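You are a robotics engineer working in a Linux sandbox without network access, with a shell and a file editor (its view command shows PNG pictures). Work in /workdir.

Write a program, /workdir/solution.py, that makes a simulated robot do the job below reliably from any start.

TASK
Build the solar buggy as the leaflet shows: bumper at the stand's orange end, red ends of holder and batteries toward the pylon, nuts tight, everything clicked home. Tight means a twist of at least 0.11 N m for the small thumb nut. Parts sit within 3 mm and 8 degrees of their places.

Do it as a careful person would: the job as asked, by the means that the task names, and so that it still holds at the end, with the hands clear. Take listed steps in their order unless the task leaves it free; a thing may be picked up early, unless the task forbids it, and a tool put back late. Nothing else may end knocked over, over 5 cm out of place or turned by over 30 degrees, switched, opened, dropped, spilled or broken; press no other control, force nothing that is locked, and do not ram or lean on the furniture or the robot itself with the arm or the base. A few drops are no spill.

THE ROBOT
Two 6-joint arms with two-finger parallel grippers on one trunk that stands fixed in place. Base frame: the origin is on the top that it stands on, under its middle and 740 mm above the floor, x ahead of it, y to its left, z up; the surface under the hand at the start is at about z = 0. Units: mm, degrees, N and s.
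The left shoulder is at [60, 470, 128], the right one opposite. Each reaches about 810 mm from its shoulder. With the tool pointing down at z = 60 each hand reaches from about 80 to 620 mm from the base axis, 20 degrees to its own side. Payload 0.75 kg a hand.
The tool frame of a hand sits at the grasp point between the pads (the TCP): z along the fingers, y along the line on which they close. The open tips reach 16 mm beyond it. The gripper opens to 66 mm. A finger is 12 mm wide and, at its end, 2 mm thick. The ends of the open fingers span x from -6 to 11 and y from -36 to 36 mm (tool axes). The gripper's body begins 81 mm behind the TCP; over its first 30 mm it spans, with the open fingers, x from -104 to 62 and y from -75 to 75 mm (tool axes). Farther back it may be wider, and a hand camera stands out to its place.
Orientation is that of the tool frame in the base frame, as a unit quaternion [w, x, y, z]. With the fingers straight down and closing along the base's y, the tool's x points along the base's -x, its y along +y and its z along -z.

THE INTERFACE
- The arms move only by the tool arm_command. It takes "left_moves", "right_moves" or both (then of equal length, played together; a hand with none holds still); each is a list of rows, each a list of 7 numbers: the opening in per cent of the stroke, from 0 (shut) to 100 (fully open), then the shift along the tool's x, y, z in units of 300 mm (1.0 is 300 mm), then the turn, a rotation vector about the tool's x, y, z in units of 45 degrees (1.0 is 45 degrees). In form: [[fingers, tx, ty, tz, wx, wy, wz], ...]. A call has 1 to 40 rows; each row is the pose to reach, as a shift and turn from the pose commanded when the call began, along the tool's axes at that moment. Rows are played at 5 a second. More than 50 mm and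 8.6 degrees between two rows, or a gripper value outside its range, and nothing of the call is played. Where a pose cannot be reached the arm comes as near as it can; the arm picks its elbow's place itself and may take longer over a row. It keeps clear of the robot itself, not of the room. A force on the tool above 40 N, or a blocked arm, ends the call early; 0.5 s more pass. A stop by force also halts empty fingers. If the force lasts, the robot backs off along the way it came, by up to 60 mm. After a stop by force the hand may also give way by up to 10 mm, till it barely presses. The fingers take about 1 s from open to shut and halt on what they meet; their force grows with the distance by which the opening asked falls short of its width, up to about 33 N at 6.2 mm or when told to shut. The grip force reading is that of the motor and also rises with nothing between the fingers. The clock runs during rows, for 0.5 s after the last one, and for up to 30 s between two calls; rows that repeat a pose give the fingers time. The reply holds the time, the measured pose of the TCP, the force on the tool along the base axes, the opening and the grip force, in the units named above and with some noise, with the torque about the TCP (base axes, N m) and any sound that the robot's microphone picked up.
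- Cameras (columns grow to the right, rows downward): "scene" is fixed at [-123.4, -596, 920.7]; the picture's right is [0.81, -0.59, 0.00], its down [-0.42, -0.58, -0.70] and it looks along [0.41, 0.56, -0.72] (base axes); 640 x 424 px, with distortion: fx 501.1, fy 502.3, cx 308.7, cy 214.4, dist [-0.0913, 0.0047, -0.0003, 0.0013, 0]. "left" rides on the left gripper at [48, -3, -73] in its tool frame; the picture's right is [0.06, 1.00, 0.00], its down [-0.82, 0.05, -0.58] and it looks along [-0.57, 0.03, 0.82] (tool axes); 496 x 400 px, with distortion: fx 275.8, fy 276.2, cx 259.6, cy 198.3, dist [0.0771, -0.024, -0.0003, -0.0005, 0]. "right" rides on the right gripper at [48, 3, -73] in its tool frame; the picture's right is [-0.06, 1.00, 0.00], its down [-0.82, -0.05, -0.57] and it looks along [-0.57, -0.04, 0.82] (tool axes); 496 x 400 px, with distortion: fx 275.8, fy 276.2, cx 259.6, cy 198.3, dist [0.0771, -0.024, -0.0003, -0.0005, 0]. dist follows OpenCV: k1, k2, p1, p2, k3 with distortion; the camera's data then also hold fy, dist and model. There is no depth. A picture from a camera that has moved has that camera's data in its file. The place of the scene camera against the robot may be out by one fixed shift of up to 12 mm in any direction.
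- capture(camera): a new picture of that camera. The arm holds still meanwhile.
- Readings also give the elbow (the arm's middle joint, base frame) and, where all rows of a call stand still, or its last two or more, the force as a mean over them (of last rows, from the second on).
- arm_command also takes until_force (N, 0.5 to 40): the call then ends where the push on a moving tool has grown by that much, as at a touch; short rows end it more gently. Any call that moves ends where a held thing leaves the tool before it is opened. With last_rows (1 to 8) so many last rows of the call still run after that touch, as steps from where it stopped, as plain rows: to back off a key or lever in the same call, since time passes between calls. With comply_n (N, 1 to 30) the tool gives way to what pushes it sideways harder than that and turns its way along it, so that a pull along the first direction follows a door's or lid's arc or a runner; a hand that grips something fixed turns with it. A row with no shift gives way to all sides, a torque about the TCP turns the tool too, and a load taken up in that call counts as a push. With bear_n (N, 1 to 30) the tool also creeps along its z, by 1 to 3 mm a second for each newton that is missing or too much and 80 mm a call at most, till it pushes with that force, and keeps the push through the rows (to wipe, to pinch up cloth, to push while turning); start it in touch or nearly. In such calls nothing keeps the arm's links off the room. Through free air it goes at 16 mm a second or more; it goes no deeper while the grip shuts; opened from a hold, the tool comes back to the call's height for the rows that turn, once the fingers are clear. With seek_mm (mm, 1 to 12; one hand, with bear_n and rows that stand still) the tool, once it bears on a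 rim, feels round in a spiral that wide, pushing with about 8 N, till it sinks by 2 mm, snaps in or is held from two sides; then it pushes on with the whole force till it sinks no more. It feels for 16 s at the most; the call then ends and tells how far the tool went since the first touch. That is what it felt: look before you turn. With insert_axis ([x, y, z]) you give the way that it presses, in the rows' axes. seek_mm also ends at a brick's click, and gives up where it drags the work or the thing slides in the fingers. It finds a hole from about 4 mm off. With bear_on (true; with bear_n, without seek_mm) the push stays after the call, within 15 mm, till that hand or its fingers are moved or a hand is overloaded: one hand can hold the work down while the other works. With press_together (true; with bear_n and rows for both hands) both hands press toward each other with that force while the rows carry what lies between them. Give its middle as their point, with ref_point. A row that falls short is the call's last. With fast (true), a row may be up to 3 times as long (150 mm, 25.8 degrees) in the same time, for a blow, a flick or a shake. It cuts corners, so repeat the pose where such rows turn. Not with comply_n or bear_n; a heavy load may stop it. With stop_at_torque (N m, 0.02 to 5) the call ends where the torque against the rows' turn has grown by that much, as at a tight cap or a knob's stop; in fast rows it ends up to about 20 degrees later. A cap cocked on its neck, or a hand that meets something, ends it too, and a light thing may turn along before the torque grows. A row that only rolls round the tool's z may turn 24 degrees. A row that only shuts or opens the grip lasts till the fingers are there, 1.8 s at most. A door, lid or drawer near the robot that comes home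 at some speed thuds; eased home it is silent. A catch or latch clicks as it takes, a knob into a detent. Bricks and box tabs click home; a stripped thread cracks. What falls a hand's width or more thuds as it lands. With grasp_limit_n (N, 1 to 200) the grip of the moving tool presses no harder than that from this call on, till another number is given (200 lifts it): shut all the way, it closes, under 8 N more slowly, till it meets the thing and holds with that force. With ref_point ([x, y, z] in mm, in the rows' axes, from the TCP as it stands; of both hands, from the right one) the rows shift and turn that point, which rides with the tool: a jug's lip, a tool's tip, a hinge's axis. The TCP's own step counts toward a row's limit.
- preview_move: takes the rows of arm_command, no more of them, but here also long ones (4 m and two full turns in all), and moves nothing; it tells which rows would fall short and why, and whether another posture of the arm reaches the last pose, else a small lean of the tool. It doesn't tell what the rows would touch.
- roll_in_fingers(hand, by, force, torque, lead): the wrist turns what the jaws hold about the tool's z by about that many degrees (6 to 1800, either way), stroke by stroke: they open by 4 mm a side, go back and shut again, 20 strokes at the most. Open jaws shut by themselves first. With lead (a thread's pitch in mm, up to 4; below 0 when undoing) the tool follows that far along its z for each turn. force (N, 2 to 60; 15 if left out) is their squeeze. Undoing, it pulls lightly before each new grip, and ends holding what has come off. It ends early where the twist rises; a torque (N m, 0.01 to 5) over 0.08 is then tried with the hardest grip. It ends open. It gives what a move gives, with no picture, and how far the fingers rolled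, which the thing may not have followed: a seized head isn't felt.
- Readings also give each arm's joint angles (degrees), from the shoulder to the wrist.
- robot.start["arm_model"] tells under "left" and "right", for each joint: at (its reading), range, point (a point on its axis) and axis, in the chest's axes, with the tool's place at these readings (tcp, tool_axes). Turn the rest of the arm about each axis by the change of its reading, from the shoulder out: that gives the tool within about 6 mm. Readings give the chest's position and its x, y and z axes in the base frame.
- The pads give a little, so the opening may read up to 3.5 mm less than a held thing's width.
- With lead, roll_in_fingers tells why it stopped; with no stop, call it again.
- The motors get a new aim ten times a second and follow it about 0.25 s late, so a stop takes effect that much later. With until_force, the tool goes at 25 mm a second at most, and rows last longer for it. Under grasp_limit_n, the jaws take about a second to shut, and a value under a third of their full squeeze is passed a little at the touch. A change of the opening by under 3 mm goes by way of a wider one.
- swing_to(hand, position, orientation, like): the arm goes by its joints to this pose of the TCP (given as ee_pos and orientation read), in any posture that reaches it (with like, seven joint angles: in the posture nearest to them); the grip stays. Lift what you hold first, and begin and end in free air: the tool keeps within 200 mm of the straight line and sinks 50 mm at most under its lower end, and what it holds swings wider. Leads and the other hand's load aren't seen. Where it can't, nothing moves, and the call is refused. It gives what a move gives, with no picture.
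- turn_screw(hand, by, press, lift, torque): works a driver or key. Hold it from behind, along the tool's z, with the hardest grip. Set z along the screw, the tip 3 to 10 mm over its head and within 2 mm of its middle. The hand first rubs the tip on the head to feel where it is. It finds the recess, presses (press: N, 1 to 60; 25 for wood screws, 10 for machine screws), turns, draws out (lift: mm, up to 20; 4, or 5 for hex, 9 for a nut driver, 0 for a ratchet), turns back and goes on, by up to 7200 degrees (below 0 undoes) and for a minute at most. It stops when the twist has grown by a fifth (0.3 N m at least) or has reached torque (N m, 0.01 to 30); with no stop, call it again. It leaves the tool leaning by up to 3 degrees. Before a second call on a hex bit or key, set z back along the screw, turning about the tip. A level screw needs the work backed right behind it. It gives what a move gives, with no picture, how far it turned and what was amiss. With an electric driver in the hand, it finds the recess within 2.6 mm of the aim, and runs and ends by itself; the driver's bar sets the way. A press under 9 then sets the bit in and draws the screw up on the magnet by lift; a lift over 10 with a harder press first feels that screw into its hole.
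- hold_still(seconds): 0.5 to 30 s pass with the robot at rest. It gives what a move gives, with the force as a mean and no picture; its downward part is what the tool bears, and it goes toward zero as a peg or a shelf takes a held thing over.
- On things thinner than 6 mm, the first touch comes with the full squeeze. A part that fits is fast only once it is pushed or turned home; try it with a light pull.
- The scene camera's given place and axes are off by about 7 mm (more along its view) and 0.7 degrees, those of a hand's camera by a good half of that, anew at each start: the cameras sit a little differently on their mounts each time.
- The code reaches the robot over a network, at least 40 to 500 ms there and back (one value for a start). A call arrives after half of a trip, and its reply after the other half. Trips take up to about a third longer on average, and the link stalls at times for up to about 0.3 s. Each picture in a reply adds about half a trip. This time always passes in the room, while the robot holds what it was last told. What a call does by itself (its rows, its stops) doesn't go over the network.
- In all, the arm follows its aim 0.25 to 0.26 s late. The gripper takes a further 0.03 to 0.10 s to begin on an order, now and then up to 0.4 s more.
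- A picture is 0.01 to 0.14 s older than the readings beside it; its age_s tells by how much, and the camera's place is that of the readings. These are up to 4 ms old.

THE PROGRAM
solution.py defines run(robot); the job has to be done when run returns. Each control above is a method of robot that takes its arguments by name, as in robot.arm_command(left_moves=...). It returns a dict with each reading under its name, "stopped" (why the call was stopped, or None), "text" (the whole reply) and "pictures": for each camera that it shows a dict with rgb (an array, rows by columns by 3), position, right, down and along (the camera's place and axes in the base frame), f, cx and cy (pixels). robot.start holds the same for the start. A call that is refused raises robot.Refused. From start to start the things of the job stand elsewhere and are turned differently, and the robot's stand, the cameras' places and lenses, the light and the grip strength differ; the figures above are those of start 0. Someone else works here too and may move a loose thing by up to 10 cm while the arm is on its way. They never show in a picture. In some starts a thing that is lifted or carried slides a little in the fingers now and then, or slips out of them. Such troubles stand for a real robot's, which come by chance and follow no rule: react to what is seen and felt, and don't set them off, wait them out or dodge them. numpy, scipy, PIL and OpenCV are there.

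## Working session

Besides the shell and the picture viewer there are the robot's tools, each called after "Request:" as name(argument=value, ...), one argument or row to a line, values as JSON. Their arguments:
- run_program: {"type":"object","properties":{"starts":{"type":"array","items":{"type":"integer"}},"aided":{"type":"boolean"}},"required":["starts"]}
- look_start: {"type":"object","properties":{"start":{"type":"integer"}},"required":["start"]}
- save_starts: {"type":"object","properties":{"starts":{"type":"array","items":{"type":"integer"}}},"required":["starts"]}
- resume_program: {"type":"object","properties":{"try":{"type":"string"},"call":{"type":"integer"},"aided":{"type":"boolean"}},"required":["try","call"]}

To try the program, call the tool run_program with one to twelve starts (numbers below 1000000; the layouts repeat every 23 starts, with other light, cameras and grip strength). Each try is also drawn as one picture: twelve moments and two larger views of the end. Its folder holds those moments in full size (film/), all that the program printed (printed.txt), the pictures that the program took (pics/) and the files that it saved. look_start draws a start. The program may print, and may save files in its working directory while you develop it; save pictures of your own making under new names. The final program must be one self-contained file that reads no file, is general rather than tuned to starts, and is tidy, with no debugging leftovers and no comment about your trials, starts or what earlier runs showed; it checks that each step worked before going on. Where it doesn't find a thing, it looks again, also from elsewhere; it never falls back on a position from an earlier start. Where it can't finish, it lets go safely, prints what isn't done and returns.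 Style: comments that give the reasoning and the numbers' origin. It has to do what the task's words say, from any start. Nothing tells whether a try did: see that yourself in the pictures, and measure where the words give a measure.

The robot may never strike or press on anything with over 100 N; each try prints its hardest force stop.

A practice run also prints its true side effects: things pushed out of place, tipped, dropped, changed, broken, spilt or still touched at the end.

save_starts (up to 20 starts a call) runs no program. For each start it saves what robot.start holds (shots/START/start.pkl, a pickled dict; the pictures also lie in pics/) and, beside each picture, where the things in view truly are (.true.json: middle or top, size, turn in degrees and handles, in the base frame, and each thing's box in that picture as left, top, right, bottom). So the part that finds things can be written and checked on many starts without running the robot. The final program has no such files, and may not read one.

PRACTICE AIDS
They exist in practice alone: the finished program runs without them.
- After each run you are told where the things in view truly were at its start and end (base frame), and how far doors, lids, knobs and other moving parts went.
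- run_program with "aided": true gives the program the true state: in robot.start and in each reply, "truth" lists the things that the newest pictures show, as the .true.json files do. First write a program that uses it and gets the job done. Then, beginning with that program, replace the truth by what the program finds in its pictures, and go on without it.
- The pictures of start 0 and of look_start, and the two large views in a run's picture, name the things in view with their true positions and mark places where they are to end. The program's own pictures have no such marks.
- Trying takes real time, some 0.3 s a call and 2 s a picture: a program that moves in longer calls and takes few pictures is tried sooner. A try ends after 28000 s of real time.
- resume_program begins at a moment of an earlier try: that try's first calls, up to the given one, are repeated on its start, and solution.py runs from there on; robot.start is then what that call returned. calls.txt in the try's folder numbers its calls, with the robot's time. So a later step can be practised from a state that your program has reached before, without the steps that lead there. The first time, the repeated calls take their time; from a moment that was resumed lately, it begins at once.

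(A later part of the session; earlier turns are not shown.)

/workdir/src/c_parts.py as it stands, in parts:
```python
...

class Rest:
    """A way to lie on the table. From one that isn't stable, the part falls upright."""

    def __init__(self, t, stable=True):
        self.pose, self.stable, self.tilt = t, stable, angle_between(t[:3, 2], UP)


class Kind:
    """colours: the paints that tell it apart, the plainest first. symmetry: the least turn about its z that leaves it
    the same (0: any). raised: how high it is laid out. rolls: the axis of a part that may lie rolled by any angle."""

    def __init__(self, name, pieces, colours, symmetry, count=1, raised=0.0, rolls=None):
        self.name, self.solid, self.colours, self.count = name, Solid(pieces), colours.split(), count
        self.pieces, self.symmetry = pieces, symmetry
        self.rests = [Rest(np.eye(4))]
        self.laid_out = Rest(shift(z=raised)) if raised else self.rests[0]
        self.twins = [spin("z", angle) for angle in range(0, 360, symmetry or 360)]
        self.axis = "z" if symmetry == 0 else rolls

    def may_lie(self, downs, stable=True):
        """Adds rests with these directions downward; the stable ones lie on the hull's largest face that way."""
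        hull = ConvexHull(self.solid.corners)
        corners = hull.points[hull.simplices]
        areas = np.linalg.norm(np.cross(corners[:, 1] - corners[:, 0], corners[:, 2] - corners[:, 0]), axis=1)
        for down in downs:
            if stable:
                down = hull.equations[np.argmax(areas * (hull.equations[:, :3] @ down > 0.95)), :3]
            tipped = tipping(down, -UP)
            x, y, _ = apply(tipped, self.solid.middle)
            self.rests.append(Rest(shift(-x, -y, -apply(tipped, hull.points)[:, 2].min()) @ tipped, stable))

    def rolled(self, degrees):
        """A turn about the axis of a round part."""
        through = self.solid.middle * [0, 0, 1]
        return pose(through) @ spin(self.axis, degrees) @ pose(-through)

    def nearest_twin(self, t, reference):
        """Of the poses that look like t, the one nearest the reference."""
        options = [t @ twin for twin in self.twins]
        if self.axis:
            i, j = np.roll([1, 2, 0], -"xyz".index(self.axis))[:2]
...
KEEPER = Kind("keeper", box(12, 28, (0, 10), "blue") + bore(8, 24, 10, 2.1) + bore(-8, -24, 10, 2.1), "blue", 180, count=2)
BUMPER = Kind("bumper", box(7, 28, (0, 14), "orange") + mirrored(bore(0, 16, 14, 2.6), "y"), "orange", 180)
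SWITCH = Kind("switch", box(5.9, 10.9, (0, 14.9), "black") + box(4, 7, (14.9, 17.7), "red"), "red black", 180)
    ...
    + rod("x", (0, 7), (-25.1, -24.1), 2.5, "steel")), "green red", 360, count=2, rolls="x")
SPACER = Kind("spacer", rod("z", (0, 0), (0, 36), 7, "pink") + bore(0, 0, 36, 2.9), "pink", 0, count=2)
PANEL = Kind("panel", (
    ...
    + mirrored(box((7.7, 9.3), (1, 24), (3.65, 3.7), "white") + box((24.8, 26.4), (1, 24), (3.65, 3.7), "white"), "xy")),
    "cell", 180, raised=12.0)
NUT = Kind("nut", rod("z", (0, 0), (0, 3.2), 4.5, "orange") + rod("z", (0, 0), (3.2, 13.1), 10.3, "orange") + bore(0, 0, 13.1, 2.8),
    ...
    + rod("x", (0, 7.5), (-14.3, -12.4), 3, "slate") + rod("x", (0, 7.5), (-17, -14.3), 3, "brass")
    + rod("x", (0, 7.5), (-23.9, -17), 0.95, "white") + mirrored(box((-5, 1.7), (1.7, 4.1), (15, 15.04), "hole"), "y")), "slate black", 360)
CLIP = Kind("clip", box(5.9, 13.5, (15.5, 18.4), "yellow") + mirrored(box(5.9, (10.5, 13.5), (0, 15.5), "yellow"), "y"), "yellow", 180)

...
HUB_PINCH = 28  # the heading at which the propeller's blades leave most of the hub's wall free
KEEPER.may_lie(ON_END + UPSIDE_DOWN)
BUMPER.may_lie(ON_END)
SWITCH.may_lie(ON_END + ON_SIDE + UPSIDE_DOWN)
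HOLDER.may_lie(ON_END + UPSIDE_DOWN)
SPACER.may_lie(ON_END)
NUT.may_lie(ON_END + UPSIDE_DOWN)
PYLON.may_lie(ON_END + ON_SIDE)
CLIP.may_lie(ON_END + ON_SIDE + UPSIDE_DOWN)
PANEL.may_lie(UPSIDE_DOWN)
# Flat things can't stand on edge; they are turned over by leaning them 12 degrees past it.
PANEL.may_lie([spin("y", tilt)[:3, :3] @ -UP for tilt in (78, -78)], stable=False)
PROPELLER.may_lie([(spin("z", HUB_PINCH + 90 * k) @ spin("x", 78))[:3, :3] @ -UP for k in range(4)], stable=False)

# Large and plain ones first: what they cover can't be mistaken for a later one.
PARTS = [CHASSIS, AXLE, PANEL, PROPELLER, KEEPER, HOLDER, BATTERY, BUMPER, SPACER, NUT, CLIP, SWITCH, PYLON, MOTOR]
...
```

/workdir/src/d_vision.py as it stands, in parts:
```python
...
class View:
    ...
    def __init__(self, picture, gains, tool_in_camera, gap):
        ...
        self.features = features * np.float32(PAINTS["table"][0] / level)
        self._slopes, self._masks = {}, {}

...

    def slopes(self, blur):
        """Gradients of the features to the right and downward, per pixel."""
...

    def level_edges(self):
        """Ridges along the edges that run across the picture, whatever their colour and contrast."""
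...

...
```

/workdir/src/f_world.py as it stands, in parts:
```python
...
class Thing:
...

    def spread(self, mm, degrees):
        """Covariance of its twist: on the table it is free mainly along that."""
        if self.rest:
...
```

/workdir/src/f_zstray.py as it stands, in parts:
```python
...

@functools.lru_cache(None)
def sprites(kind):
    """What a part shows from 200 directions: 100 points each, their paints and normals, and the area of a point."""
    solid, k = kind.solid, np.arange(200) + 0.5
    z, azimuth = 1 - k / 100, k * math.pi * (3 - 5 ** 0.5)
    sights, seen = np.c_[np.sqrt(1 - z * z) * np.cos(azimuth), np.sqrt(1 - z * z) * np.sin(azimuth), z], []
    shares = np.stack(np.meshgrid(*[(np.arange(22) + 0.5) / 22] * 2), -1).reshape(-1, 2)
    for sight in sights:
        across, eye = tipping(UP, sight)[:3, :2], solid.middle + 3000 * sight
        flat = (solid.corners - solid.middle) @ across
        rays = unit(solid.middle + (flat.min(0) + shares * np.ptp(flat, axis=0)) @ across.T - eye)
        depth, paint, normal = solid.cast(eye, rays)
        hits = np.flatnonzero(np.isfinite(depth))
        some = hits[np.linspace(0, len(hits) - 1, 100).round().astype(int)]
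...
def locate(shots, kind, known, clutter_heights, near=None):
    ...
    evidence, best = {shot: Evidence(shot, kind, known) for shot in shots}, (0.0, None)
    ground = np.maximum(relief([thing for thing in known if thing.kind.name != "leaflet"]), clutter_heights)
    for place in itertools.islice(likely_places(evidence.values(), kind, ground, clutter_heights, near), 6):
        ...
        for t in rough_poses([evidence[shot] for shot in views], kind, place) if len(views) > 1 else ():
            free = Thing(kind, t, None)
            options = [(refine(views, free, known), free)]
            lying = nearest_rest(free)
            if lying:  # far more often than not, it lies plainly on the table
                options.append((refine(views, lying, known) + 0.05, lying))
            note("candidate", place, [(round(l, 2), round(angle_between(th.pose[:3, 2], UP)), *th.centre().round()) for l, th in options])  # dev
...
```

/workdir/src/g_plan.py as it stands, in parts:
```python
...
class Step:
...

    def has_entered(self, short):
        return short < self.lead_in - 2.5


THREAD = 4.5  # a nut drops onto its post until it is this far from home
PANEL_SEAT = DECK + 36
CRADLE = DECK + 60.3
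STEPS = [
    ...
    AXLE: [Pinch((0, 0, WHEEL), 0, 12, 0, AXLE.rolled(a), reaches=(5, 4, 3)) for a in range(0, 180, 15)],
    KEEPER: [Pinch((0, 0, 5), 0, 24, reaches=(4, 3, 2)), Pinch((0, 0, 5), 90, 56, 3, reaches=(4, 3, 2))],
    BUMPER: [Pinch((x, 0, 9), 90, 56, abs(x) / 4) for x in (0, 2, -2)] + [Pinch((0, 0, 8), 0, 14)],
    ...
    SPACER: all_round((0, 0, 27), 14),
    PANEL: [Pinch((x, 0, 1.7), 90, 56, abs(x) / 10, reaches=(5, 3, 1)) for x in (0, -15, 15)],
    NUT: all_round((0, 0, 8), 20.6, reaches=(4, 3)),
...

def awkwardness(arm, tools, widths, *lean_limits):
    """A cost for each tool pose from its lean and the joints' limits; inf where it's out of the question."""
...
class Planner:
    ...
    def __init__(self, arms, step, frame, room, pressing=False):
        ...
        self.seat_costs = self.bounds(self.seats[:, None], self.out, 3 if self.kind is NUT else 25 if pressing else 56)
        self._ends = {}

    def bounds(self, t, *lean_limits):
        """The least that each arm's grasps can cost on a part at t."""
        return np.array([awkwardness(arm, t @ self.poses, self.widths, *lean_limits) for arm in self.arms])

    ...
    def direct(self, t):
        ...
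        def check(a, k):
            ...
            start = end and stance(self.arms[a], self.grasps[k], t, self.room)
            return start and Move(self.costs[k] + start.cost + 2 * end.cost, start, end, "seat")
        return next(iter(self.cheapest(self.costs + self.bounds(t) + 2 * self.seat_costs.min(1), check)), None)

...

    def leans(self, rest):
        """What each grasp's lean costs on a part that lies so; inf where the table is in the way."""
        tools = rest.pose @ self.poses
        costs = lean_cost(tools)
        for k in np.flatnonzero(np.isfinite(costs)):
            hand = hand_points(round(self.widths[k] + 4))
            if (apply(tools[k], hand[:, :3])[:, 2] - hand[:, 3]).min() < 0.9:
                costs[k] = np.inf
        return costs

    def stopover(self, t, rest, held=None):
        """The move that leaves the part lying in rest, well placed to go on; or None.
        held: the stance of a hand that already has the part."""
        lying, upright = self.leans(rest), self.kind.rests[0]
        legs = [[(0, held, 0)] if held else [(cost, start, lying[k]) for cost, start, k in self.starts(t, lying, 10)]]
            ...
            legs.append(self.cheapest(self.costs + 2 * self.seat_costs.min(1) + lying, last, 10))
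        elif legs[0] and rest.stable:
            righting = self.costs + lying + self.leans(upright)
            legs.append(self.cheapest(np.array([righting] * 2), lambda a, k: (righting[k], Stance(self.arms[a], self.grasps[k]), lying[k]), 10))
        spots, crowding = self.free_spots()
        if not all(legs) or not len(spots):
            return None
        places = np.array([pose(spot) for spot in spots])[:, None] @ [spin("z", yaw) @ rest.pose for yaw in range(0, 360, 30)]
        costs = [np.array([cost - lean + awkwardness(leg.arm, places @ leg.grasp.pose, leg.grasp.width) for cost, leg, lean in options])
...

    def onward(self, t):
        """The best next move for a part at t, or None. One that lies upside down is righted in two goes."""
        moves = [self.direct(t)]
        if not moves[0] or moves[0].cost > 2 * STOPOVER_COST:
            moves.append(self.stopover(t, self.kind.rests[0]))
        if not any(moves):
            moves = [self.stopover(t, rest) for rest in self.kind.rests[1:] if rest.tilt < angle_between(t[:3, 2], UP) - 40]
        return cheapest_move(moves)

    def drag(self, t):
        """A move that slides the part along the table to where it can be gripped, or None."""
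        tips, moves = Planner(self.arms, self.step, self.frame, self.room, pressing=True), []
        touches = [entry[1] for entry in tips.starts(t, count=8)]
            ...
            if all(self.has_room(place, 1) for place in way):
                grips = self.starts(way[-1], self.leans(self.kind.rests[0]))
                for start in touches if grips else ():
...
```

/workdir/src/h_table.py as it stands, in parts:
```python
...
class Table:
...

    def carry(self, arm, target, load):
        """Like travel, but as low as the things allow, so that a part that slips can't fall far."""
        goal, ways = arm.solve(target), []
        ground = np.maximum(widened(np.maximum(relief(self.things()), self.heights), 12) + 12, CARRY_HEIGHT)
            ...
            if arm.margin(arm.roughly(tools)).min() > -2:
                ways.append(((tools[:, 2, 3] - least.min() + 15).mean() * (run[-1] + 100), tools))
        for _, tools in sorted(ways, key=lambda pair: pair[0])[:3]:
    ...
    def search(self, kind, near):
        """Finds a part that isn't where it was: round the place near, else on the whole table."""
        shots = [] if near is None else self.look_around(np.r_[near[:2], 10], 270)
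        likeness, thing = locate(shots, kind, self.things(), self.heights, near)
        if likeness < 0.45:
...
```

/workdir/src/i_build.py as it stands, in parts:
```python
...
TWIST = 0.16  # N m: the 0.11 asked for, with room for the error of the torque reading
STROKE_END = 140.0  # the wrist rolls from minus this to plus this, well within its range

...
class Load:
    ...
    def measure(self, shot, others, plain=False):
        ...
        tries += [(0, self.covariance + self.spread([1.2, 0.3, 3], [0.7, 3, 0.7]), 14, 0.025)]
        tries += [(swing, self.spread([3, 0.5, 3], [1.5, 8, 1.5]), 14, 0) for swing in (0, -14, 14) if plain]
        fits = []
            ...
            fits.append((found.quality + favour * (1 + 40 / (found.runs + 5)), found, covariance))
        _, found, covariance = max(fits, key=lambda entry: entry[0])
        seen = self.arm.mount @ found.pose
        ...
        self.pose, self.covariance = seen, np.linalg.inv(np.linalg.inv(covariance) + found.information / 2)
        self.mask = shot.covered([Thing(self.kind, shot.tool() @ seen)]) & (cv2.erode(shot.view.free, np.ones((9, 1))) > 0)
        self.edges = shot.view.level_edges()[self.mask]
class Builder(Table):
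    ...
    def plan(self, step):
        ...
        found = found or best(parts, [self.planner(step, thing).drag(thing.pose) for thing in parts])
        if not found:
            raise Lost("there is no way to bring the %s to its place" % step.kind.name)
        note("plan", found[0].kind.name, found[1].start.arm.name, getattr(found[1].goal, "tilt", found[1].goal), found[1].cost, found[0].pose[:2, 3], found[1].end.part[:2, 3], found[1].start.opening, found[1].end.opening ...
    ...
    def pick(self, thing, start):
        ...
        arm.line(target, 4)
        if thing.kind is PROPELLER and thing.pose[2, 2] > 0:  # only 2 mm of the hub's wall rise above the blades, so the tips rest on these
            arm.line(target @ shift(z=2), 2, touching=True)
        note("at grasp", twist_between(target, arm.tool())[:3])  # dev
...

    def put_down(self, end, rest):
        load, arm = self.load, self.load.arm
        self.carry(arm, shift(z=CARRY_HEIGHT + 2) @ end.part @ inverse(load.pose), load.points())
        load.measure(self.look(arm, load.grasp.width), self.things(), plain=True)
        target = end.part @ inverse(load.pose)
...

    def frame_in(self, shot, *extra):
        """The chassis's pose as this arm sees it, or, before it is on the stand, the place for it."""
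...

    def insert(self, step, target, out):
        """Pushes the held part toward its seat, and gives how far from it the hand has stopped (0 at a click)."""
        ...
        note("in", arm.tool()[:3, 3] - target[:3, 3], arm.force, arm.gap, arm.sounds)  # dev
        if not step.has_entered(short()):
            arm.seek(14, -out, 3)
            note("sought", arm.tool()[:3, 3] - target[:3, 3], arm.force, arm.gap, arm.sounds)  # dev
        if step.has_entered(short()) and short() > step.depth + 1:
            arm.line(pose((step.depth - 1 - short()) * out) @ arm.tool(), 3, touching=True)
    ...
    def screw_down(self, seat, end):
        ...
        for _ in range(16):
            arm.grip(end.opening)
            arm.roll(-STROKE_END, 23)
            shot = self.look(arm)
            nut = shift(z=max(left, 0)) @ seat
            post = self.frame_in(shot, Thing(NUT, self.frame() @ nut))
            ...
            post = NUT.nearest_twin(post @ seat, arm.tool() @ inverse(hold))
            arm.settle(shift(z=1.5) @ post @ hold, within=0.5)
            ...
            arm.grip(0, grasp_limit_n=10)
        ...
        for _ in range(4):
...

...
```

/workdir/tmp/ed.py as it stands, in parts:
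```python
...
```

```bash
cd /workdir/tmp; export OMP_NUM_THREADS=1 OPENBLAS_NUM_THREADS=1; cat > e1.py <<'E'
from ed import *
Z='src/f_zstray.py'
between(C,'class Rest:','    def rolled(self','''class Rest:
    """A way to be on the table. From one that isn't stable, the part falls over until it is tilted by falls_to."""

    def __init__(self, t, falls_to=None):
        self.pose, self.stable = t, falls_to is None
        self.tilt = angle_between(t[:3, 2], UP) if self.stable else falls_to


class Kind:
    """colours: the paints that tell it apart, the plainest first. symmetry: the least turn about its z that leaves it
    the same (0: any). raised: how high it is laid out. rolls: the axis of a part that may lie rolled by any angle.
    reversible: it is the same upside down."""

    def __init__(self, name, pieces, colours, symmetry, count=1, raised=0.0, rolls=None, reversible=False):
        self.name, self.solid, self.colours, self.count = name, Solid(pieces), colours.split(), count
        self.pieces, self.symmetry, self.reversible = pieces, symmetry, reversible
        self.rests = [Rest(np.eye(4))]
        self.laid_out = Rest(shift(z=raised)) if raised else self.rests[0]
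        self.twins = [spin("z", angle) for angle in range(0, 360, symmetry or 360)]
        self.axis = "z" if symmetry == 0 else rolls

    def set_down(self, down):
        """The pose in which it touches the table with this direction of its own downward."""
        tipped = tipping(down, -UP)
        x, y, _ = apply(tipped, self.solid.middle)
        return shift(-x, -y, -apply(tipped, self.solid.corners)[:, 2].min()) @ tipped

    def may_lie(self, downs, tips_about=(0, 90)):
        """Adds a stable rest on the hull's largest face toward each direction, and the unstable rests that lead out of
        these: leaning, about level axes at the given headings, 12 degrees or more past the point of balance."""
        hull = ConvexHull(self.solid.corners)
        corners = hull.points[hull.simplices]
        areas = np.linalg.norm(np.cross(corners[:, 1] - corners[:, 0], corners[:, 2] - corners[:, 0]), axis=1)
        for down in downs:
            self.rests.append(Rest(self.set_down(hull.equations[np.argmax(areas * (hull.equations[:, :3] @ down > 0.95)), :3])))
        volumes = self.solid.halves.prod(1)
        mass_centre = volumes @ self.solid.frames[:, :3, 3] / volumes.sum()
        for yaw in tips_about:
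            circle = np.array([(spin("z", yaw) @ spin("x", angle))[:3, :3] @ -UP for angle in range(360)])
            height = (circle @ (hull.points - mass_centre).T).max(1)

            def settled(angle):
                lower = min((angle + step for step in (0, -1, 1)), key=lambda a: height[a % 360])
                return angle % 360 if lower == angle else settled(lower)
            for angle in range(0, 360, 13):
                end = settled(angle - 12)
                if end == settled(angle + 12) and angle_between(circle[angle], circle[end]) > 8 and circle[end, 2] < 0.5:
                    self.rests.append(Rest(self.set_down(circle[angle]), angle_between(circle[end], -UP)))

    def right_way_up(self, t):
        middle = self.solid.middle * [0, 0, 1]
        return t @ pose(middle) @ spin("x", 180) @ pose(-middle) if self.reversible and t[2, 2] < 0 else t

''')
sub(C,'mirrored(bore(0, 16, 14, 2.6), "y"), "orange", 180)','mirrored(bore(0, 16, 14, 2.6), "y"), "orange", 180, reversible=True)')
sub(C,'"pink", 0, count=2)','"pink", 0, count=2, reversible=True)')
sub(C,'''(15, 15.04), "hole"), "y")), "slate black", 360)''','''(15, 15.04), "hole"), "y")),
    "slate black", 360, reversible=True)''')
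sub(C,'"cell", 180, raised=12.0)','"cell black", 180, raised=12.0)')
between(C,'KEEPER.may_lie(','# Large and plain','''KEEPER.may_lie(ON_END + UPSIDE_DOWN)
BUMPER.may_lie(ON_END, [90])
SWITCH.may_lie(ON_END + ON_SIDE + UPSIDE_DOWN)
HOLDER.may_lie(ON_END + ON_SIDE + UPSIDE_DOWN)
SPACER.may_lie(ON_END[:1], [])
PANEL.may_lie(UPSIDE_DOWN, [90])
NUT.may_lie(ON_END[:1] + UPSIDE_DOWN, [90])
PYLON.may_lie(ON_END + ON_SIDE, [])
CLIP.may_lie(ON_END + ON_SIDE + UPSIDE_DOWN)
PROPELLER.may_lie([], [HUB_PINCH, HUB_PINCH + 90])

''')
# planner
between(G,'''        lying, upright = self.leans(rest)''','''        spots, crowding = self.free_spots()''','''        lying = self.leans(rest)
        legs = [[(0, held, 0)] if held else [(cost, start, lying[k]) for cost, start, k in self.starts(t, lying, 10)]]
        if legs[0] and rest is self.kind.rests[0]:
            def last(a, k):
                end = self.end(a, k)
                return end and (self.costs[k] + 2 * end.cost + lying[k], end, lying[k])
            legs.append(self.cheapest(self.costs + 2 * self.seat_costs.min(1) + lying, last, 10))
        if not all(legs):
            return None
''')
sub(G,'''        if not all(legs) or not len(spots):
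            return None
        places = np.array([pose(spot) for spot in spots])[:, None]''','''        places = np.array([pose(spot) for spot in spots]).reshape(-1, 1, 4, 4)''')
between(G,'''    def onward(self, t):''','''    def drag(self, t):''','''    def onward(self, t):
        """The best next move for a part at t, or None. One that lies upside down may take two goes to right."""
        moves, tilt = [self.direct(t)], angle_between(t[:3, 2], UP)
        if not moves[0] or moves[0].cost > 2 * STOPOVER_COST:
            moves.append(self.stopover(t, self.kind.rests[0]))
        for most in (30, 120):
            if not any(moves) and tilt > most + 15:
                moves = [self.stopover(t, rest) for rest in self.kind.rests[1:]
                         if most - 90 < rest.tilt <= most and angle_between(rest.pose[2, :3], t[2, :3]) < 125]
        return cheapest_move(moves)

''')
sub(G,'''        self._ends = {}
''','''        self._ends = {}
        loose = Room([thing for thing in room.things if thing.kind in PARTS], Room.layered(0 * GRID_X))
        way_in = np.vstack([apply(self.seats[0], self.outline) + high * self.out for high in np.arange(0, step.lead_in + 30, 8)])
        self.is_blocked = not pressing and loose.distances(way_in, 5.0).min() < 3
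''')
sub(G,'''            return start and Move(self.costs[k] + start.cost + 2 * end.cost, start, end, "seat")
''','''            return start and Move(self.costs[k] + start.cost + 2 * end.cost, start, end, "seat")
''')
sub(G,'''        moves, tilt = [self.direct(t)], angle_between(t[:3, 2], UP)
''','''        if self.is_blocked:
            return None
        moves, tilt = [self.direct(t)], angle_between(t[:3, 2], UP)
''')
sub(G,'''KEEPER: [Pinch((0, 0, 5), 0, 24, reaches=(4, 3, 2)), Pinch((0, 0, 5), 90, 56, 3, reaches=(4, 3, 2))],''','''KEEPER: [Pinch((0, 0, 5), yaw, width, cost, reaches=(4, 3, 2, 1)) for yaw, width, cost in ((0, 24, 0), (90, 56, 3))],''')
sub(G,'reaches=(5, 3, 1)) for x in (0, -15, 15)]','reaches=(5, 3, 0.7)) for x in (0, -15, 15)]')
sub(I,'''        if thing.kind is PROPELLER and thing.pose[2, 2] > 0:  # only 2 mm of the hub's wall rise above the blades, so the tips rest on these
''','''        # Only 2 mm of the propeller's hub rise above its blades, and 3.5 of a panel above the table: the tips rest on these.
        if thing.kind is PROPELLER and thing.pose[2, 2] > 0 or thing.centre()[2] < 3:
''')
sub(Z,'''            free = Thing(kind, t, None)''','''            free = Thing(kind, kind.right_way_up(t), None)''')
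E
python3 e1.py; python3 -c "
from core import *
for k in PARTS: print(k.name,[(int(angle_between(r.pose[:3,2],UP)),int(r.tilt)) for r in k.rests if not r.stable])"; time timeout 570 python3 x7.py 029_start13
```

```text
chassis []
axle []
panel [(12, 0), (25, 0), (39, 0), (52, 0), (65, 0), (73, 0), (60, 0), (48, 0), (35, 0), (22, 0), (8, 0)]
propeller [(12, 0), (25, 0), (39, 0), (52, 0), (64, 0), (78, 0), (73, 0), (60, 0), (48, 0), (35, 0), (22, 0), (8, 0), (12, 0), (25, 0), (39, 0), (52, 0), (64, 0), (78, 0), (73, 0), (60, 0), (48, 0), (35, 0), (22, 0), (8, 0)]
keeper [(12, 0), (25, 0), (39, 0), (52, 0), (65, 0), (60, 0), (48, 0), (35, 0), (22, 0), (8, 0), (12, 0), (25, 0), (39, 0), (52, 0), (100, 90), (48, 0), (35, 0), (22, 0), (8, 0)]
holder [(12, 0), (25, 0), (39, 0), (52, 0), (65, 0), (60, 0), (48, 0), (35, 0), (22, 0), (8, 0), (12, 0), (25, 0), (39, 0), (52, 0), (65, 0), (100, 90), (60, 0), (48, 0), (35, 0), (22, 0), (8, 0)]
battery []
bumper [(12, 0), (25, 0), (65, 90), (78, 90), (104, 90), (117, 90), (113, 90), (100, 90), (73, 90), (60, 90), (22, 0), (8, 0)]
spacer []
nut [(12, 0), (25, 0), (39, 0), (52, 0), (104, 90), (100, 90), (48, 0), (35, 0), (22, 0), (8, 0)]
clip [(12, 0), (25, 0), (65, 90), (78, 90), (100, 90), (73, 90), (60, 90), (35, 0), (22, 0), (8, 0), (12, 0), (39, 90), (52, 90), (65, 90), (78, 90), (104, 90), (117, 90), (113, 90), (100, 90), (73, 90), (60, 90), (48, 90), (8, 0)]
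switch [(12, 0), (25, 0), (39, 0), (78, 90), (104, 90), (100, 90), (73, 90), (35, 0), (22, 0), (8, 0), (12, 0), (52, 90), (65, 90), (78, 90), (104, 90), (117, 90), (130, 90), (143, 90), (139, 90), (126, 90), (113, 90), (100, 90), (73, 90), (60, 90), (22, 0), (8, 0)]
pylon []
motor []
keeper [ 0  0 -1]:seat8 [ 0  0 -1]:0>seat1 [1 0 0]:0>seat1 [1 0 0]:0>0>seat1 [-1  0  0]:0>seat1 [-1  0  0]:0>0>seat1 [0 0 1]:X [0 0 1]:X
bumper [ 0  0 -1]:0>seat15 [ 0  0 -1]:seat15 [1 0 0]:0>seat15 [1 0 0]:0>seat15 [-1  0  0]:0>seat15 [-1  0  0]:0>seat15
switch [ 0  0 -1]:seat2 [ 0  0 -1]:seat4 [1 0 0]:X [1 0 0]:0>seat2 [-1  0  0]:0>seat9 [-1  0  0]:X [0 1 0]:0>seat2 [0 1 0]:0>seat9 [ 0 -1  0]:0>seat9 [ 0 -1  0]:0>seat9 [0 0 1]:90>seat9 [0 0 1]:90>seat9
holder [ 0  0 -1]:seat2 [ 0  0 -1]:seat5 [1 0 0]:0>seat2 [1 0 0]:0>seat2 [-1  0  0]:0>seat2 [-1  0  0]:0>seat2 [0 1 0]:seat32 [0 1 0]:seat32 [ 0 -1  0]:0>seat2 [ 0 -1  0]:seat32 [0 0 1]:90>seat2 [0 0 1]:90>seat2
spacer [ 0  0 -1]:seat2 [ 0  0 -1]:seat2 [1 0 0]:X [1 0 0]:X
panel [ 0  0 -1]:seat5 [ 0  0 -1]:seat5 [0 0 1]:X [0 0 1]:X
nut [ 0  0 -1]:0>seat1 [ 0  0 -1]:seat1 [1 0 0]:0>seat1 [1 0 0]:0>0>seat1 [0 0 1]:90>0>seat1 [0 0 1]:90>0>seat1
pylon [ 0  0 -1]:seat1 [ 0  0 -1]:seat3 [1 0 0]:X [1 0 0]:0>seat1 [-1  0  0]:seat26 [-1  0  0]:seat23 [0 1 0]:0>seat1 [0 1 0]:0>seat1 [ 0 -1  0]:0>seat1 [ 0 -1  0]:0>seat1
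clip [ 0  0 -1]:seat4 [ 0  0 -1]:seat3 [1 0 0]:seat34 [1 0 0]:seat34 [-1  0  0]:seat34 [-1  0  0]:0>seat3 [0 1 0]:0>seat3 [0 1 0]:0>seat3 [ 0 -1  0]:0>seat3 [ 0 -1  0]:0>seat3 [0 0 1]:90>seat3 [0 0 1]:90>seat3
propeller [ 0  0 -1]:seat3 [ 0  0 -1]:0>seat3
real	0m43.855s
user	0m43.770s
sys	0m0.072s
```

```bash
cd /workdir/tmp; export OMP_NUM_THREADS=1 OPENBLAS_NUM_THREADS=1; cat > e2.py <<'E'
from ed import *
sub(C,'''            for angle in range(0, 360, 13):
                end = settled(angle - 12)
                if end == settled(angle + 12) and angle_between(circle[angle], circle[end]) > 8 and circle[end, 2] < 0.5:''','''            for angle in range(0, 360, 10):
                end = settled(angle - 10)
                if end == settled(angle + 10) and angle_between(circle[angle], circle[end]) > 8 and circle[end, 2] < 0.5:''')
sub(C,'12 degrees or more past','10 degrees or more past')
sub(G,'''        if not all(legs):
            return None
''','''        elif legs[0] and rest.stable:
            righting = self.costs + lying + np.min([self.leans(other) for other in self.kind.rests if other.tilt < rest.tilt - 40], 0)
            legs.append(self.cheapest(np.array([righting] * 2), lambda a, k: (righting[k], Stance(self.arms[a], self.grasps[k]), lying[k]), 20))
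        if not all(legs):
            return None
''')
between(G,'''        for most in (30, 120):''','''        return cheapest_move(moves)''','''        for gain in (135, 45, -20):  # with no gain, it is only turned so that an arm can lean the right way
            if not any(moves) and tilt > 45:
                moves = [self.stopover(t, rest) for rest in self.kind.rests[1:] if 0 <= tilt - rest.tilt - gain < 90
                         and angle_between(rest.pose[2, :3], t[2, :3]) < 135 and (gain > 0 or rest.stable)]
''')
sub(G,'''    def leans(self, rest):
        """What each grasp's lean costs on a part that lies so; inf where the table is in the way."""
        tools = rest.pose @ self.poses
        costs = lean_cost(tools)
        for k in np.flatnonzero(np.isfinite(costs)):
            hand = hand_points(round(self.widths[k] + 4))
            if (apply(tools[k], hand[:, :3])[:, 2] - hand[:, 3]).min() < 0.9:
                costs[k] = np.inf
        return costs

''','')
sub(G,'''def awkwardness(''','''@functools.lru_cache(None)
def leans(kind, rest):
    """What each grasp's lean costs on a part that lies so; inf where the table or the part itself is in the way."""
    costs = lean_cost(rest.pose @ [grasp.pose for grasp in grasps(kind)])
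    for k in np.flatnonzero(np.isfinite(costs)):
        grasp = grasps(kind)[k]
        hand = hand_points(round(grasp.width + 4))
        if (apply(rest.pose @ grasp.pose, hand[:, :3])[:, 2] - hand[:, 3]).min() < 0.9 or not grasp.fits:
            costs[k] = np.inf
    return costs


def awkwardness(''')
sub(G,'self.leans(self.kind.rests[0])','leans(self.kind, self.kind.rests[0])')
sub(G,'self.leans(','leans(self.kind, ',0)
E
python3 e2.py; cat > x8.py <<'E'
from core import *
for k in PARTS:
    for a in k.rests:
        if a.stable and a.tilt>20:
            print(k.name,(-a.pose[2,:3]).round(1),sorted({(int(round(r.tilt)),int(round(angle_between(r.pose[:3,2],UP))),int(np.min(leans(k,a)+leans(k,r)))) for r in k.rests if r.tilt<a.tilt-40 and np.isfinite(leans(k,a)+leans(k,r)).any()}))
E
python3 x8.py; time timeout 570 python3 x7.py 029_start13 0 keeper switch spacer panel pylon
```

```text
panel [-0. -0.  1.] []
keeper [ 1. -0. -0.] [(0, 0, 18), (0, 10, 14), (0, 20, 11), (0, 30, 7), (0, 40, 5), (0, 50, 3)]
keeper [-1. -0. -0.] [(0, 0, 18), (0, 10, 14), (0, 20, 11), (0, 30, 8), (0, 40, 5), (0, 50, 3)]
keeper [ 0. -0.  1.] [(90, 90, 18), (90, 100, 14)]
holder [ 1. -0. -0.] [(0, 10, 14), (0, 10, 22), (0, 20, 11), (0, 30, 7), (0, 40, 5), (0, 50, 3), (0, 60, 2), (0, 70, 0)]
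holder [-1. -0. -0.] [(0, 10, 14), (0, 10, 22), (0, 20, 11), (0, 30, 8), (0, 40, 5), (0, 50, 3), (0, 60, 2), (0, 70, 0)]
holder [-0.  1. -0.] [(0, 0, 18), (0, 10, 14), (0, 10, 18), (0, 10, 22), (0, 20, 11), (0, 20, 19), (0, 30, 8), (0, 40, 5), (0, 50, 3), (0, 60, 2)]
holder [-0. -1. -0.] [(0, 0, 18), (0, 10, 14), (0, 10, 18), (0, 10, 22), (0, 20, 11), (0, 20, 19), (0, 30, 7), (0, 40, 5), (0, 50, 3), (0, 60, 2)]
holder [-0. -0.  1.] [(90, 90, 18), (90, 100, 14)]
bumper [ 1. -0. -0.] [(0, 0, 18), (0, 10, 14), (0, 20, 11), (0, 30, 7)]
bumper [-1. -0. -0.] [(0, 0, 18), (0, 10, 14), (0, 20, 11), (0, 30, 8)]
spacer [ 1. -0. -0.] [(0, 0, 18)]
nut [ 1. -0. -0.] [(0, 0, 18), (0, 10, 14), (0, 20, 11), (0, 30, 7), (0, 40, 5), (0, 50, 3)]
nut [ 0. -0.  1.] [(90, 90, 18), (90, 100, 14)]
clip [ 1. -0. -0.] [(0, 0, 18), (0, 10, 14), (0, 10, 18), (0, 20, 19), (0, 30, 21)]
clip [-1. -0. -0.] [(0, 0, 18), (0, 10, 14), (0, 10, 18), (0, 20, 19), (0, 30, 21)]
clip [-0.  1. -0.] [(0, 0, 18), (0, 10, 14), (0, 10, 18), (0, 20, 11), (0, 30, 8)]
clip [-0. -1. -0.] [(0, 0, 18), (0, 10, 14), (0, 10, 18), (0, 20, 11), (0, 30, 7)]
clip [-0. -0.  1.] [(90, 100, 15), (90, 110, 11), (90, 120, 7), (90, 120, 8)]
switch [ 1. -0. -0.] [(0, 0, 18), (0, 10, 14), (0, 10, 18), (0, 20, 11), (0, 20, 19), (0, 30, 21)]
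switch [-1. -0. -0.] [(0, 0, 18), (0, 10, 14), (0, 10, 18), (0, 20, 11), (0, 20, 19), (0, 30, 21)]
switch [-0.  1. -0.] [(0, 0, 18), (0, 10, 14), (0, 10, 18), (0, 20, 11), (0, 20, 19), (0, 30, 8), (0, 40, 5)]
switch [-0. -1. -0.] [(0, 0, 18), (0, 10, 14), (0, 10, 18), (0, 20, 11), (0, 20, 19), (0, 30, 7), (0, 40, 5)]
switch [-0. -0.  1.] [(90, 90, 18), (90, 100, 14), (90, 110, 11), (90, 120, 7), (90, 120, 8), (90, 130, 5), (90, 140, 3)]
pylon [ 1.  -0.  -0.1] [(0, 0, 15)]
pylon [-1.  -0.  -0.1] [(0, 0, 15)]
pylon [-0.  1. -0.] [(0, 0, 17)]
pylon [-0. -1. -0.] [(0, 0, 17)]
keeper [ 0  0 -1]:seat8 [ 0  0 -1]:0>seat1 [1 0 0]:0>seat1 [1 0 0]:0>0>seat1 [-1  0  0]:0>seat1 [-1  0  0]:0>0>seat1 [0 0 1]:90>seat8 [0 0 1]:90>seat15
switch [ 0  0 -1]:seat9 [ 0  0 -1]:seat2 [1 0 0]:0>seat2 [1 0 0]:0>seat2 [-1  0  0]:0>seat2 [-1  0  0]:0>seat2 [0 1 0]:0>seat2 [0 1 0]:0>seat9 [ 0 -1  0]:0>seat2 [ 0 -1  0]:0>seat9 [0 0 1]:90>seat9 [0 0 1]:90>seat2
spacer [ 0  0 -1]:seat7 [ 0  0 -1]:seat7 [1 0 0]:seat30 [1 0 0]:seat34
panel [ 0  0 -1]:seat5 [ 0  0 -1]:seat5 [0 0 1]:X [0 0 1]:X
pylon [ 0  0 -1]:seat1 [ 0  0 -1]:seat1 [1 0 0]:seat23 [1 0 0]:0>seat1 [-1  0  0]:84>seat22 [-1  0  0]:0>seat1 [0 1 0]:0>seat1 [0 1 0]:0>seat1 [ 0 -1  0]:0>seat1 [ 0 -1  0]:0>seat1
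real	0m31.372s
user	0m31.193s
sys	0m0.061s
```

```bash
cd /workdir/tmp; export OMP_NUM_THREADS=1 OPENBLAS_NUM_THREADS=1; cat > e3.py <<'E'
from ed import *
Z='src/f_zstray.py'
sub(C,'PANEL.may_lie(UPSIDE_DOWN, [90])\n','')
sub(C,'"cell black", 180, raised=12.0)','"cell", 180, raised=12.0)')
# memory
between(D,'''    def slopes(self, blur):''','''    def level_edges''','''    @functools.lru_cache(12)  # for all pictures together: each entry takes 5 MB
    def slopes(self, blur):
        """Gradients of the features to the right and downward, per pixel."""
        smooth = cv2.GaussianBlur(self.features, (0, 0), blur)
        return [cv2.Scharr(smooth, -1, *d, scale=1 / 32) * self.free[..., None] for d in ((1, 0), (0, 1))]

''')
sub(D,'self._slopes, self._masks = {}, {}','self._masks = {}')
# entering
between(G,'''    def has_entered(self, short):''','''

THREAD =''','''    def has_entered(self, short):
        """The soft arm gives 2.5 mm before a rim. Against the propeller's level shaft the buggy gives too."""
        return short < self.lead_in - (5 if self.kind is PROPELLER else 2.5)
''')
# swing
between(I,'''        tries += [(swing, self.spread''','''        _, found, covariance = max(fits''','''        tries += [(swing, self.spread([3, 0.5, 3], [1.5, 8, 1.5]), 14, 0) for swing in (0, -14, 14, -28, 28)]
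        fits = []
        for swing, covariance, reach, favour in tries:
            if favour or plain and abs(swing) < 20 or max(entry[1].quality for entry in fits) < 0.5:
                guess = to_camera @ PADS @ spin("y", swing) @ inverse(PADS) @ self.pose
                found = fit(shot.view, self.kind.solid, guess, covariance, reach, scene)
                most_runs = max([found.runs] + [entry[1].runs for entry in fits[:1]])
                fits.append((found.quality * min(1, 2 * found.runs / (most_runs + 1)) + favour * (1 + 40 / (found.runs + 5)), found, covariance))
''')
# carry
sub(H,'''    def carry(self, arm, target, load):
        """Like travel, but as low as the things allow, so that a part that slips can't fall far."""
''','''    def carry(self, arm, target, load, catches):
        """Like travel, but as low as the things allow, so that a part that slips can't fall far.

        catches: pairs of a seat on the load (tool frame) and a loose part's place. Passing over it, the seat could snap the part up."""
''')
sub(H,'''                ways.append(((tools[:, 2, 3] - least.min() + 15).mean() * (run[-1] + 100), tools))''','''                snags = any(np.linalg.norm((tools[:, :2] @ [*seat, 1]) - place[:2], axis=1).min() < 18 for seat, place in catches)
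                ways.append(((tools[:, 2, 3] - least.min() + 15).mean() * (run[-1] + 100) * (10 if snags else 1), tools))''')
sub(I,'''    def put_down(self, end, rest):
        load, arm = self.load, self.load.arm
        self.carry(arm, shift(z=CARRY_HEIGHT + 2) @ end.part @ inverse(load.pose), load.points())
''','''    def bring(self, t):
        """Carries the held part to a pose."""
        load = self.load
        own = next(step for step in STEPS if step.kind is load.kind)
        catches = [((load.pose @ inverse(own.seat) @ step.seat)[:3, 3], thing.pose[:3, 3])
                   for step in STEPS for thing in self.loose if thing.kind is step.kind in CATCHES.get(load.kind, ())]
        self.carry(load.arm, t @ inverse(load.pose), load.points(), catches)

    def put_down(self, end, rest):
        load, arm = self.load, self.load.arm
        self.bring(shift(z=CARRY_HEIGHT + 2) @ end.part)
''')
sub(I,'self.carry(arm, ready @ inverse(load.pose), load.points())','self.bring(ready)')
sub(I,'''STROKE_END =''','''CATCHES = {CHASSIS: (KEEPER, BUMPER, SWITCH, HOLDER, PYLON), HOLDER: (BATTERY,), PYLON: (CLIP,)}  # what clicks onto what
STROKE_END =''')
# side look
between(I,'''    def frame_in(self, shot, *extra):''','''    def insert(self''','''    def frame_in(self, shot, *extra, before=None):
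        """The chassis's pose as this arm sees it, or, before it is on the stand, the place for it.

        before: what this arm saw a moment ago, in case it is now hidden."""
        base = self.buggy or Thing(BARE_STAND, self.frame())
        others = [*extra] + self.things(None if self.buggy else self.stand)
        found = shot.sight(base, others, 1.5, 0.7)
        if found.quality < 0.5:
            found = max(found, shot.sight(base, others, 4, 2), key=lambda f: f.quality)
        frame = shot.camera() @ found.pose
        change = twist_between(base.pose, frame)  # dev
        note("base", found.quality, found.runs, change[:3], change[3:] / DEG, shot=shot, frame=frame)  # dev
        if before is not None and (found.runs < 60 or found.quality < 0.42):
            return before
        if found.quality < 0.42:
            raise Trouble("the %s can't be made out" % base.kind.name)
        return frame

    def step_aside(self):
        """Moves a wide part 50 mm to the side, where it doesn't hide what it goes onto."""
        arm, across = self.load.arm, -50 * np.sign(self.frame()[0, 1]) * self.frame()[:3, 1]
        for up, side in itertools.product((0, 25, 50), (1, -1)):
            goal = arm.solve(pose(side * across + up * UP) @ arm.tool(), arm.q)
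            if arm.margin(goal) > 0 and self.shortfall(arm, [goal], self.load.points(), 8) <= 0:
                return arm.glide(goal)

    def line_up(self, step, seat, out):
        """Brings the part to just before its seat's mouth, on pictures of both the part and what it goes onto.

        Gives the tool's pose for a seated part, or None if it slid."""
        load, arm = self.load, self.load.arm
        above, is_wide = arm.q, step.kind in (CHASSIS, PANEL)
        if is_wide:
            self.step_aside()
        shot = self.look(arm, load.grasp.width)
        load.measure(shot, self.things())
        frame = self.frame_in(shot, load.thing(shot))
        if is_wide:
            arm.glide(above)
        for _ in range(3):
            arm.settle(pose((step.lead_in + 4) * out) @ frame @ seat @ inverse(load.pose), -out)
            shot = self.look(arm, load.grasp.width)
            if load.has_slid(shot.view):
                return note("slid near the seat", shot=shot, held=load.pose)  # dev
                return None
            if step.kind is not CHASSIS:
                frame = self.frame_in(shot, load.thing(shot), before=frame)
            target = frame @ seat @ inverse(load.pose)
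            off = arm.tool()[:3, 3] - target[:3, 3]
            note("off", off, twist_between(target, arm.tool())[3:] / DEG, shot=shot, held=load.pose)  # dev
            if np.linalg.norm(np.cross(off, out)) < 0.7 and np.linalg.norm(twist_between(target, arm.tool())[3:]) < 2 * DEG:
                break
        return target

''')
sub(I,'''    def spread(self, mm, degrees):
        """Covariance from''','''    def thing(self, shot):
        return Thing(self.kind, shot.tool() @ self.pose)

    def spread(self, mm, degrees):
        """Covariance from''')
sub(I,'shot.covered([Thing(self.kind, shot.tool() @ seen)])','shot.covered([self.thing(shot)])')
sub(I,'''        if not step.has_entered(short()):
            arm.seek(14, -out, 3)''','''        if not step.has_entered(short()):
            if np.linalg.norm(np.cross(arm.tool()[:3, 3] - target[:3, 3], out)) > 1.8:  # it has skidded on the rim
                arm.settle(pose((short() + 3) * out) @ target, -out)
            arm.seek(14, -out, 3)''')
# nut
sub(I,'''            arm.grip(end.opening)
            arm.roll(-STROKE_END, 23)''','''            arm.grip(end.opening)
            arm.line(shift(z=7) @ arm.tool())  # the hand sags as it rolls, and a fingertip could catch on the panel's edge
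            arm.relax()
            arm.roll(-STROKE_END, 23)''')
sub(I,'''            arm.settle(shift(z=1.5) @ post @ hold, within=0.5)
''','''            arm.settle(shift(z=2) @ post @ hold, within=0.5)
            arm.relax()
''')
sub(I,'''        seat = step.kind.nearest_twin(self.frame() @ step.seat, thing.pose)
        out, off = (self.frame() @ step.seat)[:3, 2], thing.centre() - apply(seat, thing.solid.middle)
''','''        seat = step.kind.nearest_twin(self.frame() @ step.seat, thing.pose)
        if step.kind is PROPELLER:
            seat = seat @ spin("z", heading(inverse(seat) @ thing.pose))
        out, off = (self.frame() @ step.seat)[:3, 2], thing.centre() - apply(seat, thing.solid.middle)
''')
sub(I,'''            move = next(filter(None, (planner.stopover(None, rest, held) for rest in load.kind.rests)), None)
''','''            # Where the fingertips stand out below the part, it is let go a little above the table.
            rests = load.kind.rests[:1] + [Rest(shift(z=high), 0) for high in (4, 10)] + load.kind.rests[1:]
            move = next(filter(None, (planner.stopover(None, rest, held) for rest in rests)), None)
''')
sub(I,'''        if not found:
            raise Lost("there is no way''','''        if not found and parts[0].is_assumed:
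            self.take_up(parts[0])
            raise Trouble("the %s can't be gripped where it should be" % step.kind.name)
        if not found:
            raise Lost("there is no way''')
E
python3 e3.py; grep -n "is_assumed" ../src/*.py
```

```text
../src/i_build.py:104:        if not found and parts[0].is_assumed:
```

```bash
cd /workdir/tmp; export OMP_NUM_THREADS=1 OPENBLAS_NUM_THREADS=1; cat > e4.py <<'E'
from ed import *
Z='src/f_zstray.py'
sub(I,'if not found and parts[0].is_assumed:','if not found and not parts[0].rest:  # fresh pictures may show it to lie otherwise')
sub(I,"can't be gripped where it should be","can't be gripped as it seems to lie")
sub(Z,'''            if lying:  # far more often than not, it lies plainly on the table
                options.append((refine(views, lying, known) + 0.05, lying))''','''            if lying:  # far more often than not, it lies plainly on the table, and upright
                options.append((refine(views, lying, known) + (0.05 if lying.rest.tilt else 0.07), lying))''')
sub(Z,'''    ground = np.maximum(relief([thing for thing in known if thing.kind.name != "leaflet"]), clutter_heights)''','''    ground = np.maximum(relief([thing for thing in known if thing.kind.name not in ("leaflet", "robot")]), clutter_heights)''')
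sub(H,'locate(shots, kind, self.things(), self.heights','locate(shots, kind, known, self.heights',0)
sub(H,'''        shots = [] if near is None else self.look_around(np.r_[near[:2], 10], 270)
''','''        known, shots = self.things() + [ROBOT], [] if near is None else self.look_around(np.r_[near[:2], 10], 270)
''')
E
python3 e4.py; cat l2.py; cat l1.py | head -40
```

```text
from x6 import *
def charted(k):
    arms,shots=setup(k);E,TW,TH,L,H=CH[k]
    for a,e in zip(arms,E):a.errors=e
    for s,t in zip(shots,TW):s.twist=t
    return arms,shots,[Thing(KINDS[n],p) for n,p in TH],[Thing(leaflet(w),p) for w,p in L],H
def job(k):
    arms,shots,things,L,H=charted(k);txt='';t0=time.time()
    for th in things[1:]:
        known=[t for t in things if t is not th]+L
        l,f=locate(shots,th.kind,known,H,th.centre()+[50,-40,0])
        if not f: txt+=f' {th.kind.name[:3]}:NONE';continue
        tw=twist_between(th.pose,th.kind.nearest_twin(f.pose,th.pose));e=np.linalg.norm(f.centre()-th.centre()),np.linalg.norm(tw[3:])/DEG
        txt+=f' {th.kind.name[:3]}{100*l:.0f}'+('' if f.rest else 'f')+(f'!({e[0]:.0f},{e[1]:.0f})' if e[0]>2.5 or e[1]>5 else '')
    print(k,round(time.time()-t0),txt,flush=True)
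if __name__=='__main__':
    multiprocessing.Pool(2).map(job,list(map(int,sys.argv[1:])) or range(20),1)
from data import *
def runshots(run,state,lo,hi):
    d=glob.glob(f'/workdir/runs/{run}*')[0]
    b=restore_builder(None,pickle.load(open(d+f'/state_{state}.pkl','rb')));arms={a.name:a for a in b.arms}
    caps=[int(l.split()[0]) for l in open(d+'/calls.txt') if 'capture' in l];pics=[f for f in sorted(glob.glob(d+'/pics/*.png'),key=lambda f:int(os.path.basename(f).split('_')[0])) if '/000_' not in f]
    caps=caps[len(caps)-len(pics):];shots=[]
    for n,f in zip(caps,pics):
        if lo<=n<=hi:
            h='left' if 'left' in f else 'right';p=loadpic(f);T=campose(p)@inverse(nominal(h));a=arms[h]
            shots.append(Shot(a,a._invert(T,a.roughly(T)),66,p))
    return b,shots
def show(shots,thing,known,n=5):
    return [draw(s.view,[(thing.solid,inverse(s.camera())@thing.pose,s.scene(known,thing))],size=240,pad=25) for s in clear_views(shots,thing,known,n)]
if __name__=='__main__':
    import core
    core.note=lambda *a,**k:print(*a)
    ims=[]
    for run,state,lo,hi,kind,near in (('026_start8',15,669,677,PYLON,(288,-40)),('026_start8',15,678,723,PYLON,None),('025_start3',18,1180,1187,PROPELLER,(450,-200)),('026_start16',9,393,403,BATTERY,(156,29))):
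        b,shots=runshots(run,state,lo,hi)
        c=[t for t in b.loose if t.kind is kind];b.loose.remove(min(c,key=lambda t:np.linalg.norm(t.centre()[:2]-(near or (0,0)))))
        t0=time.time();l,th=locate(shots,kind,b.things(),b.heights,None if near is None else np.array(near))
        print(run,len(shots),round(l,2),th and (th.centre().round(),th.rest and kind.rests.index(th.rest),round(angle_between(th.pose[:3,2],UP))),round(time.time()-t0,1))
        if th: ims+=show(shots,th,b.things(),4)
    mont(ims,'m.png',4)
```

```bash
cd /workdir/tmp; export OMP_NUM_THREADS=1 OPENBLAS_NUM_THREADS=1; sed -i 's/known=\[t for t in things if t is not th\]+L$/known=[t for t in things if t is not th]+L+[ROBOT]/' l2.py; /usr/bin/time -v timeout 570 python3 l2.py 0 1 2 3 4 5 6 7 2>&1 | grep -E "^[0-9]|Maximum res|Error|error|File"
```

```text
(no output)
```

```bash
cd /workdir/tmp; export OMP_NUM_THREADS=1 OPENBLAS_NUM_THREADS=1; timeout 570 python3 l2.py 0 1 2 3 4 5 6 7 2>&1 | tail -12
```

```text
0 37  cha69 axl68 axl69 pan58f pro90 kee87 kee75 hol66 bat76 bat69 bum84 spa87 spa85 nut92 nut90 cli85 swi73 pyl64 mot59f!(0,41)
1 38  cha73 axl73 axl73 pan70f pro88 kee82 kee72 hol75 bat85 bat54 bum89 spa89 spa86 nut91 nut88 cli86 swi73 pyl69 mot68
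3 34  cha77 axl73 axl66 pan63f pro90 kee83 kee80 hol72 bat83 bat79 bum91 spa87 spa78 nut91 nut88 cli84 swi76 pyl73 mot66
2 41  cha76 axl71 axl66 pan58f pro90 kee76 kee81 hol77 bat84 bat83 bum94 spa87 spa86 nut91 nut88 cli85 swi77 pyl29f!(49,141) mot68
4 34  cha70 axl71 axl72 pan56f pro83 kee91 kee81 hol32f!(19,164) bat88 bat83 bum88 spa85 spa83 nut88 nut87 cli89 swi68 pyl61 mot67
5 33  cha72 axl74 axl73 pan66f pro91 kee89 kee85 hol79 bat88 bat83 bum90 spa89 spa90 nut95 nut88 cli81 swi72 pyl69 mot68
6 35  cha69 axl72 axl69 pan58f pro85 kee84 kee83 hol70 bat75 bat72 bum90 spa84 spa77 nut86 nut83 cli83 swi60 pyl68 mot70
7 36  cha75 axl74 axl68 pan73f pro90 kee75 kee76 hol77 bat85 bat85 bum86 spa89 spa86 nut91 nut92 cli87 swi72 pyl64 mot67
```

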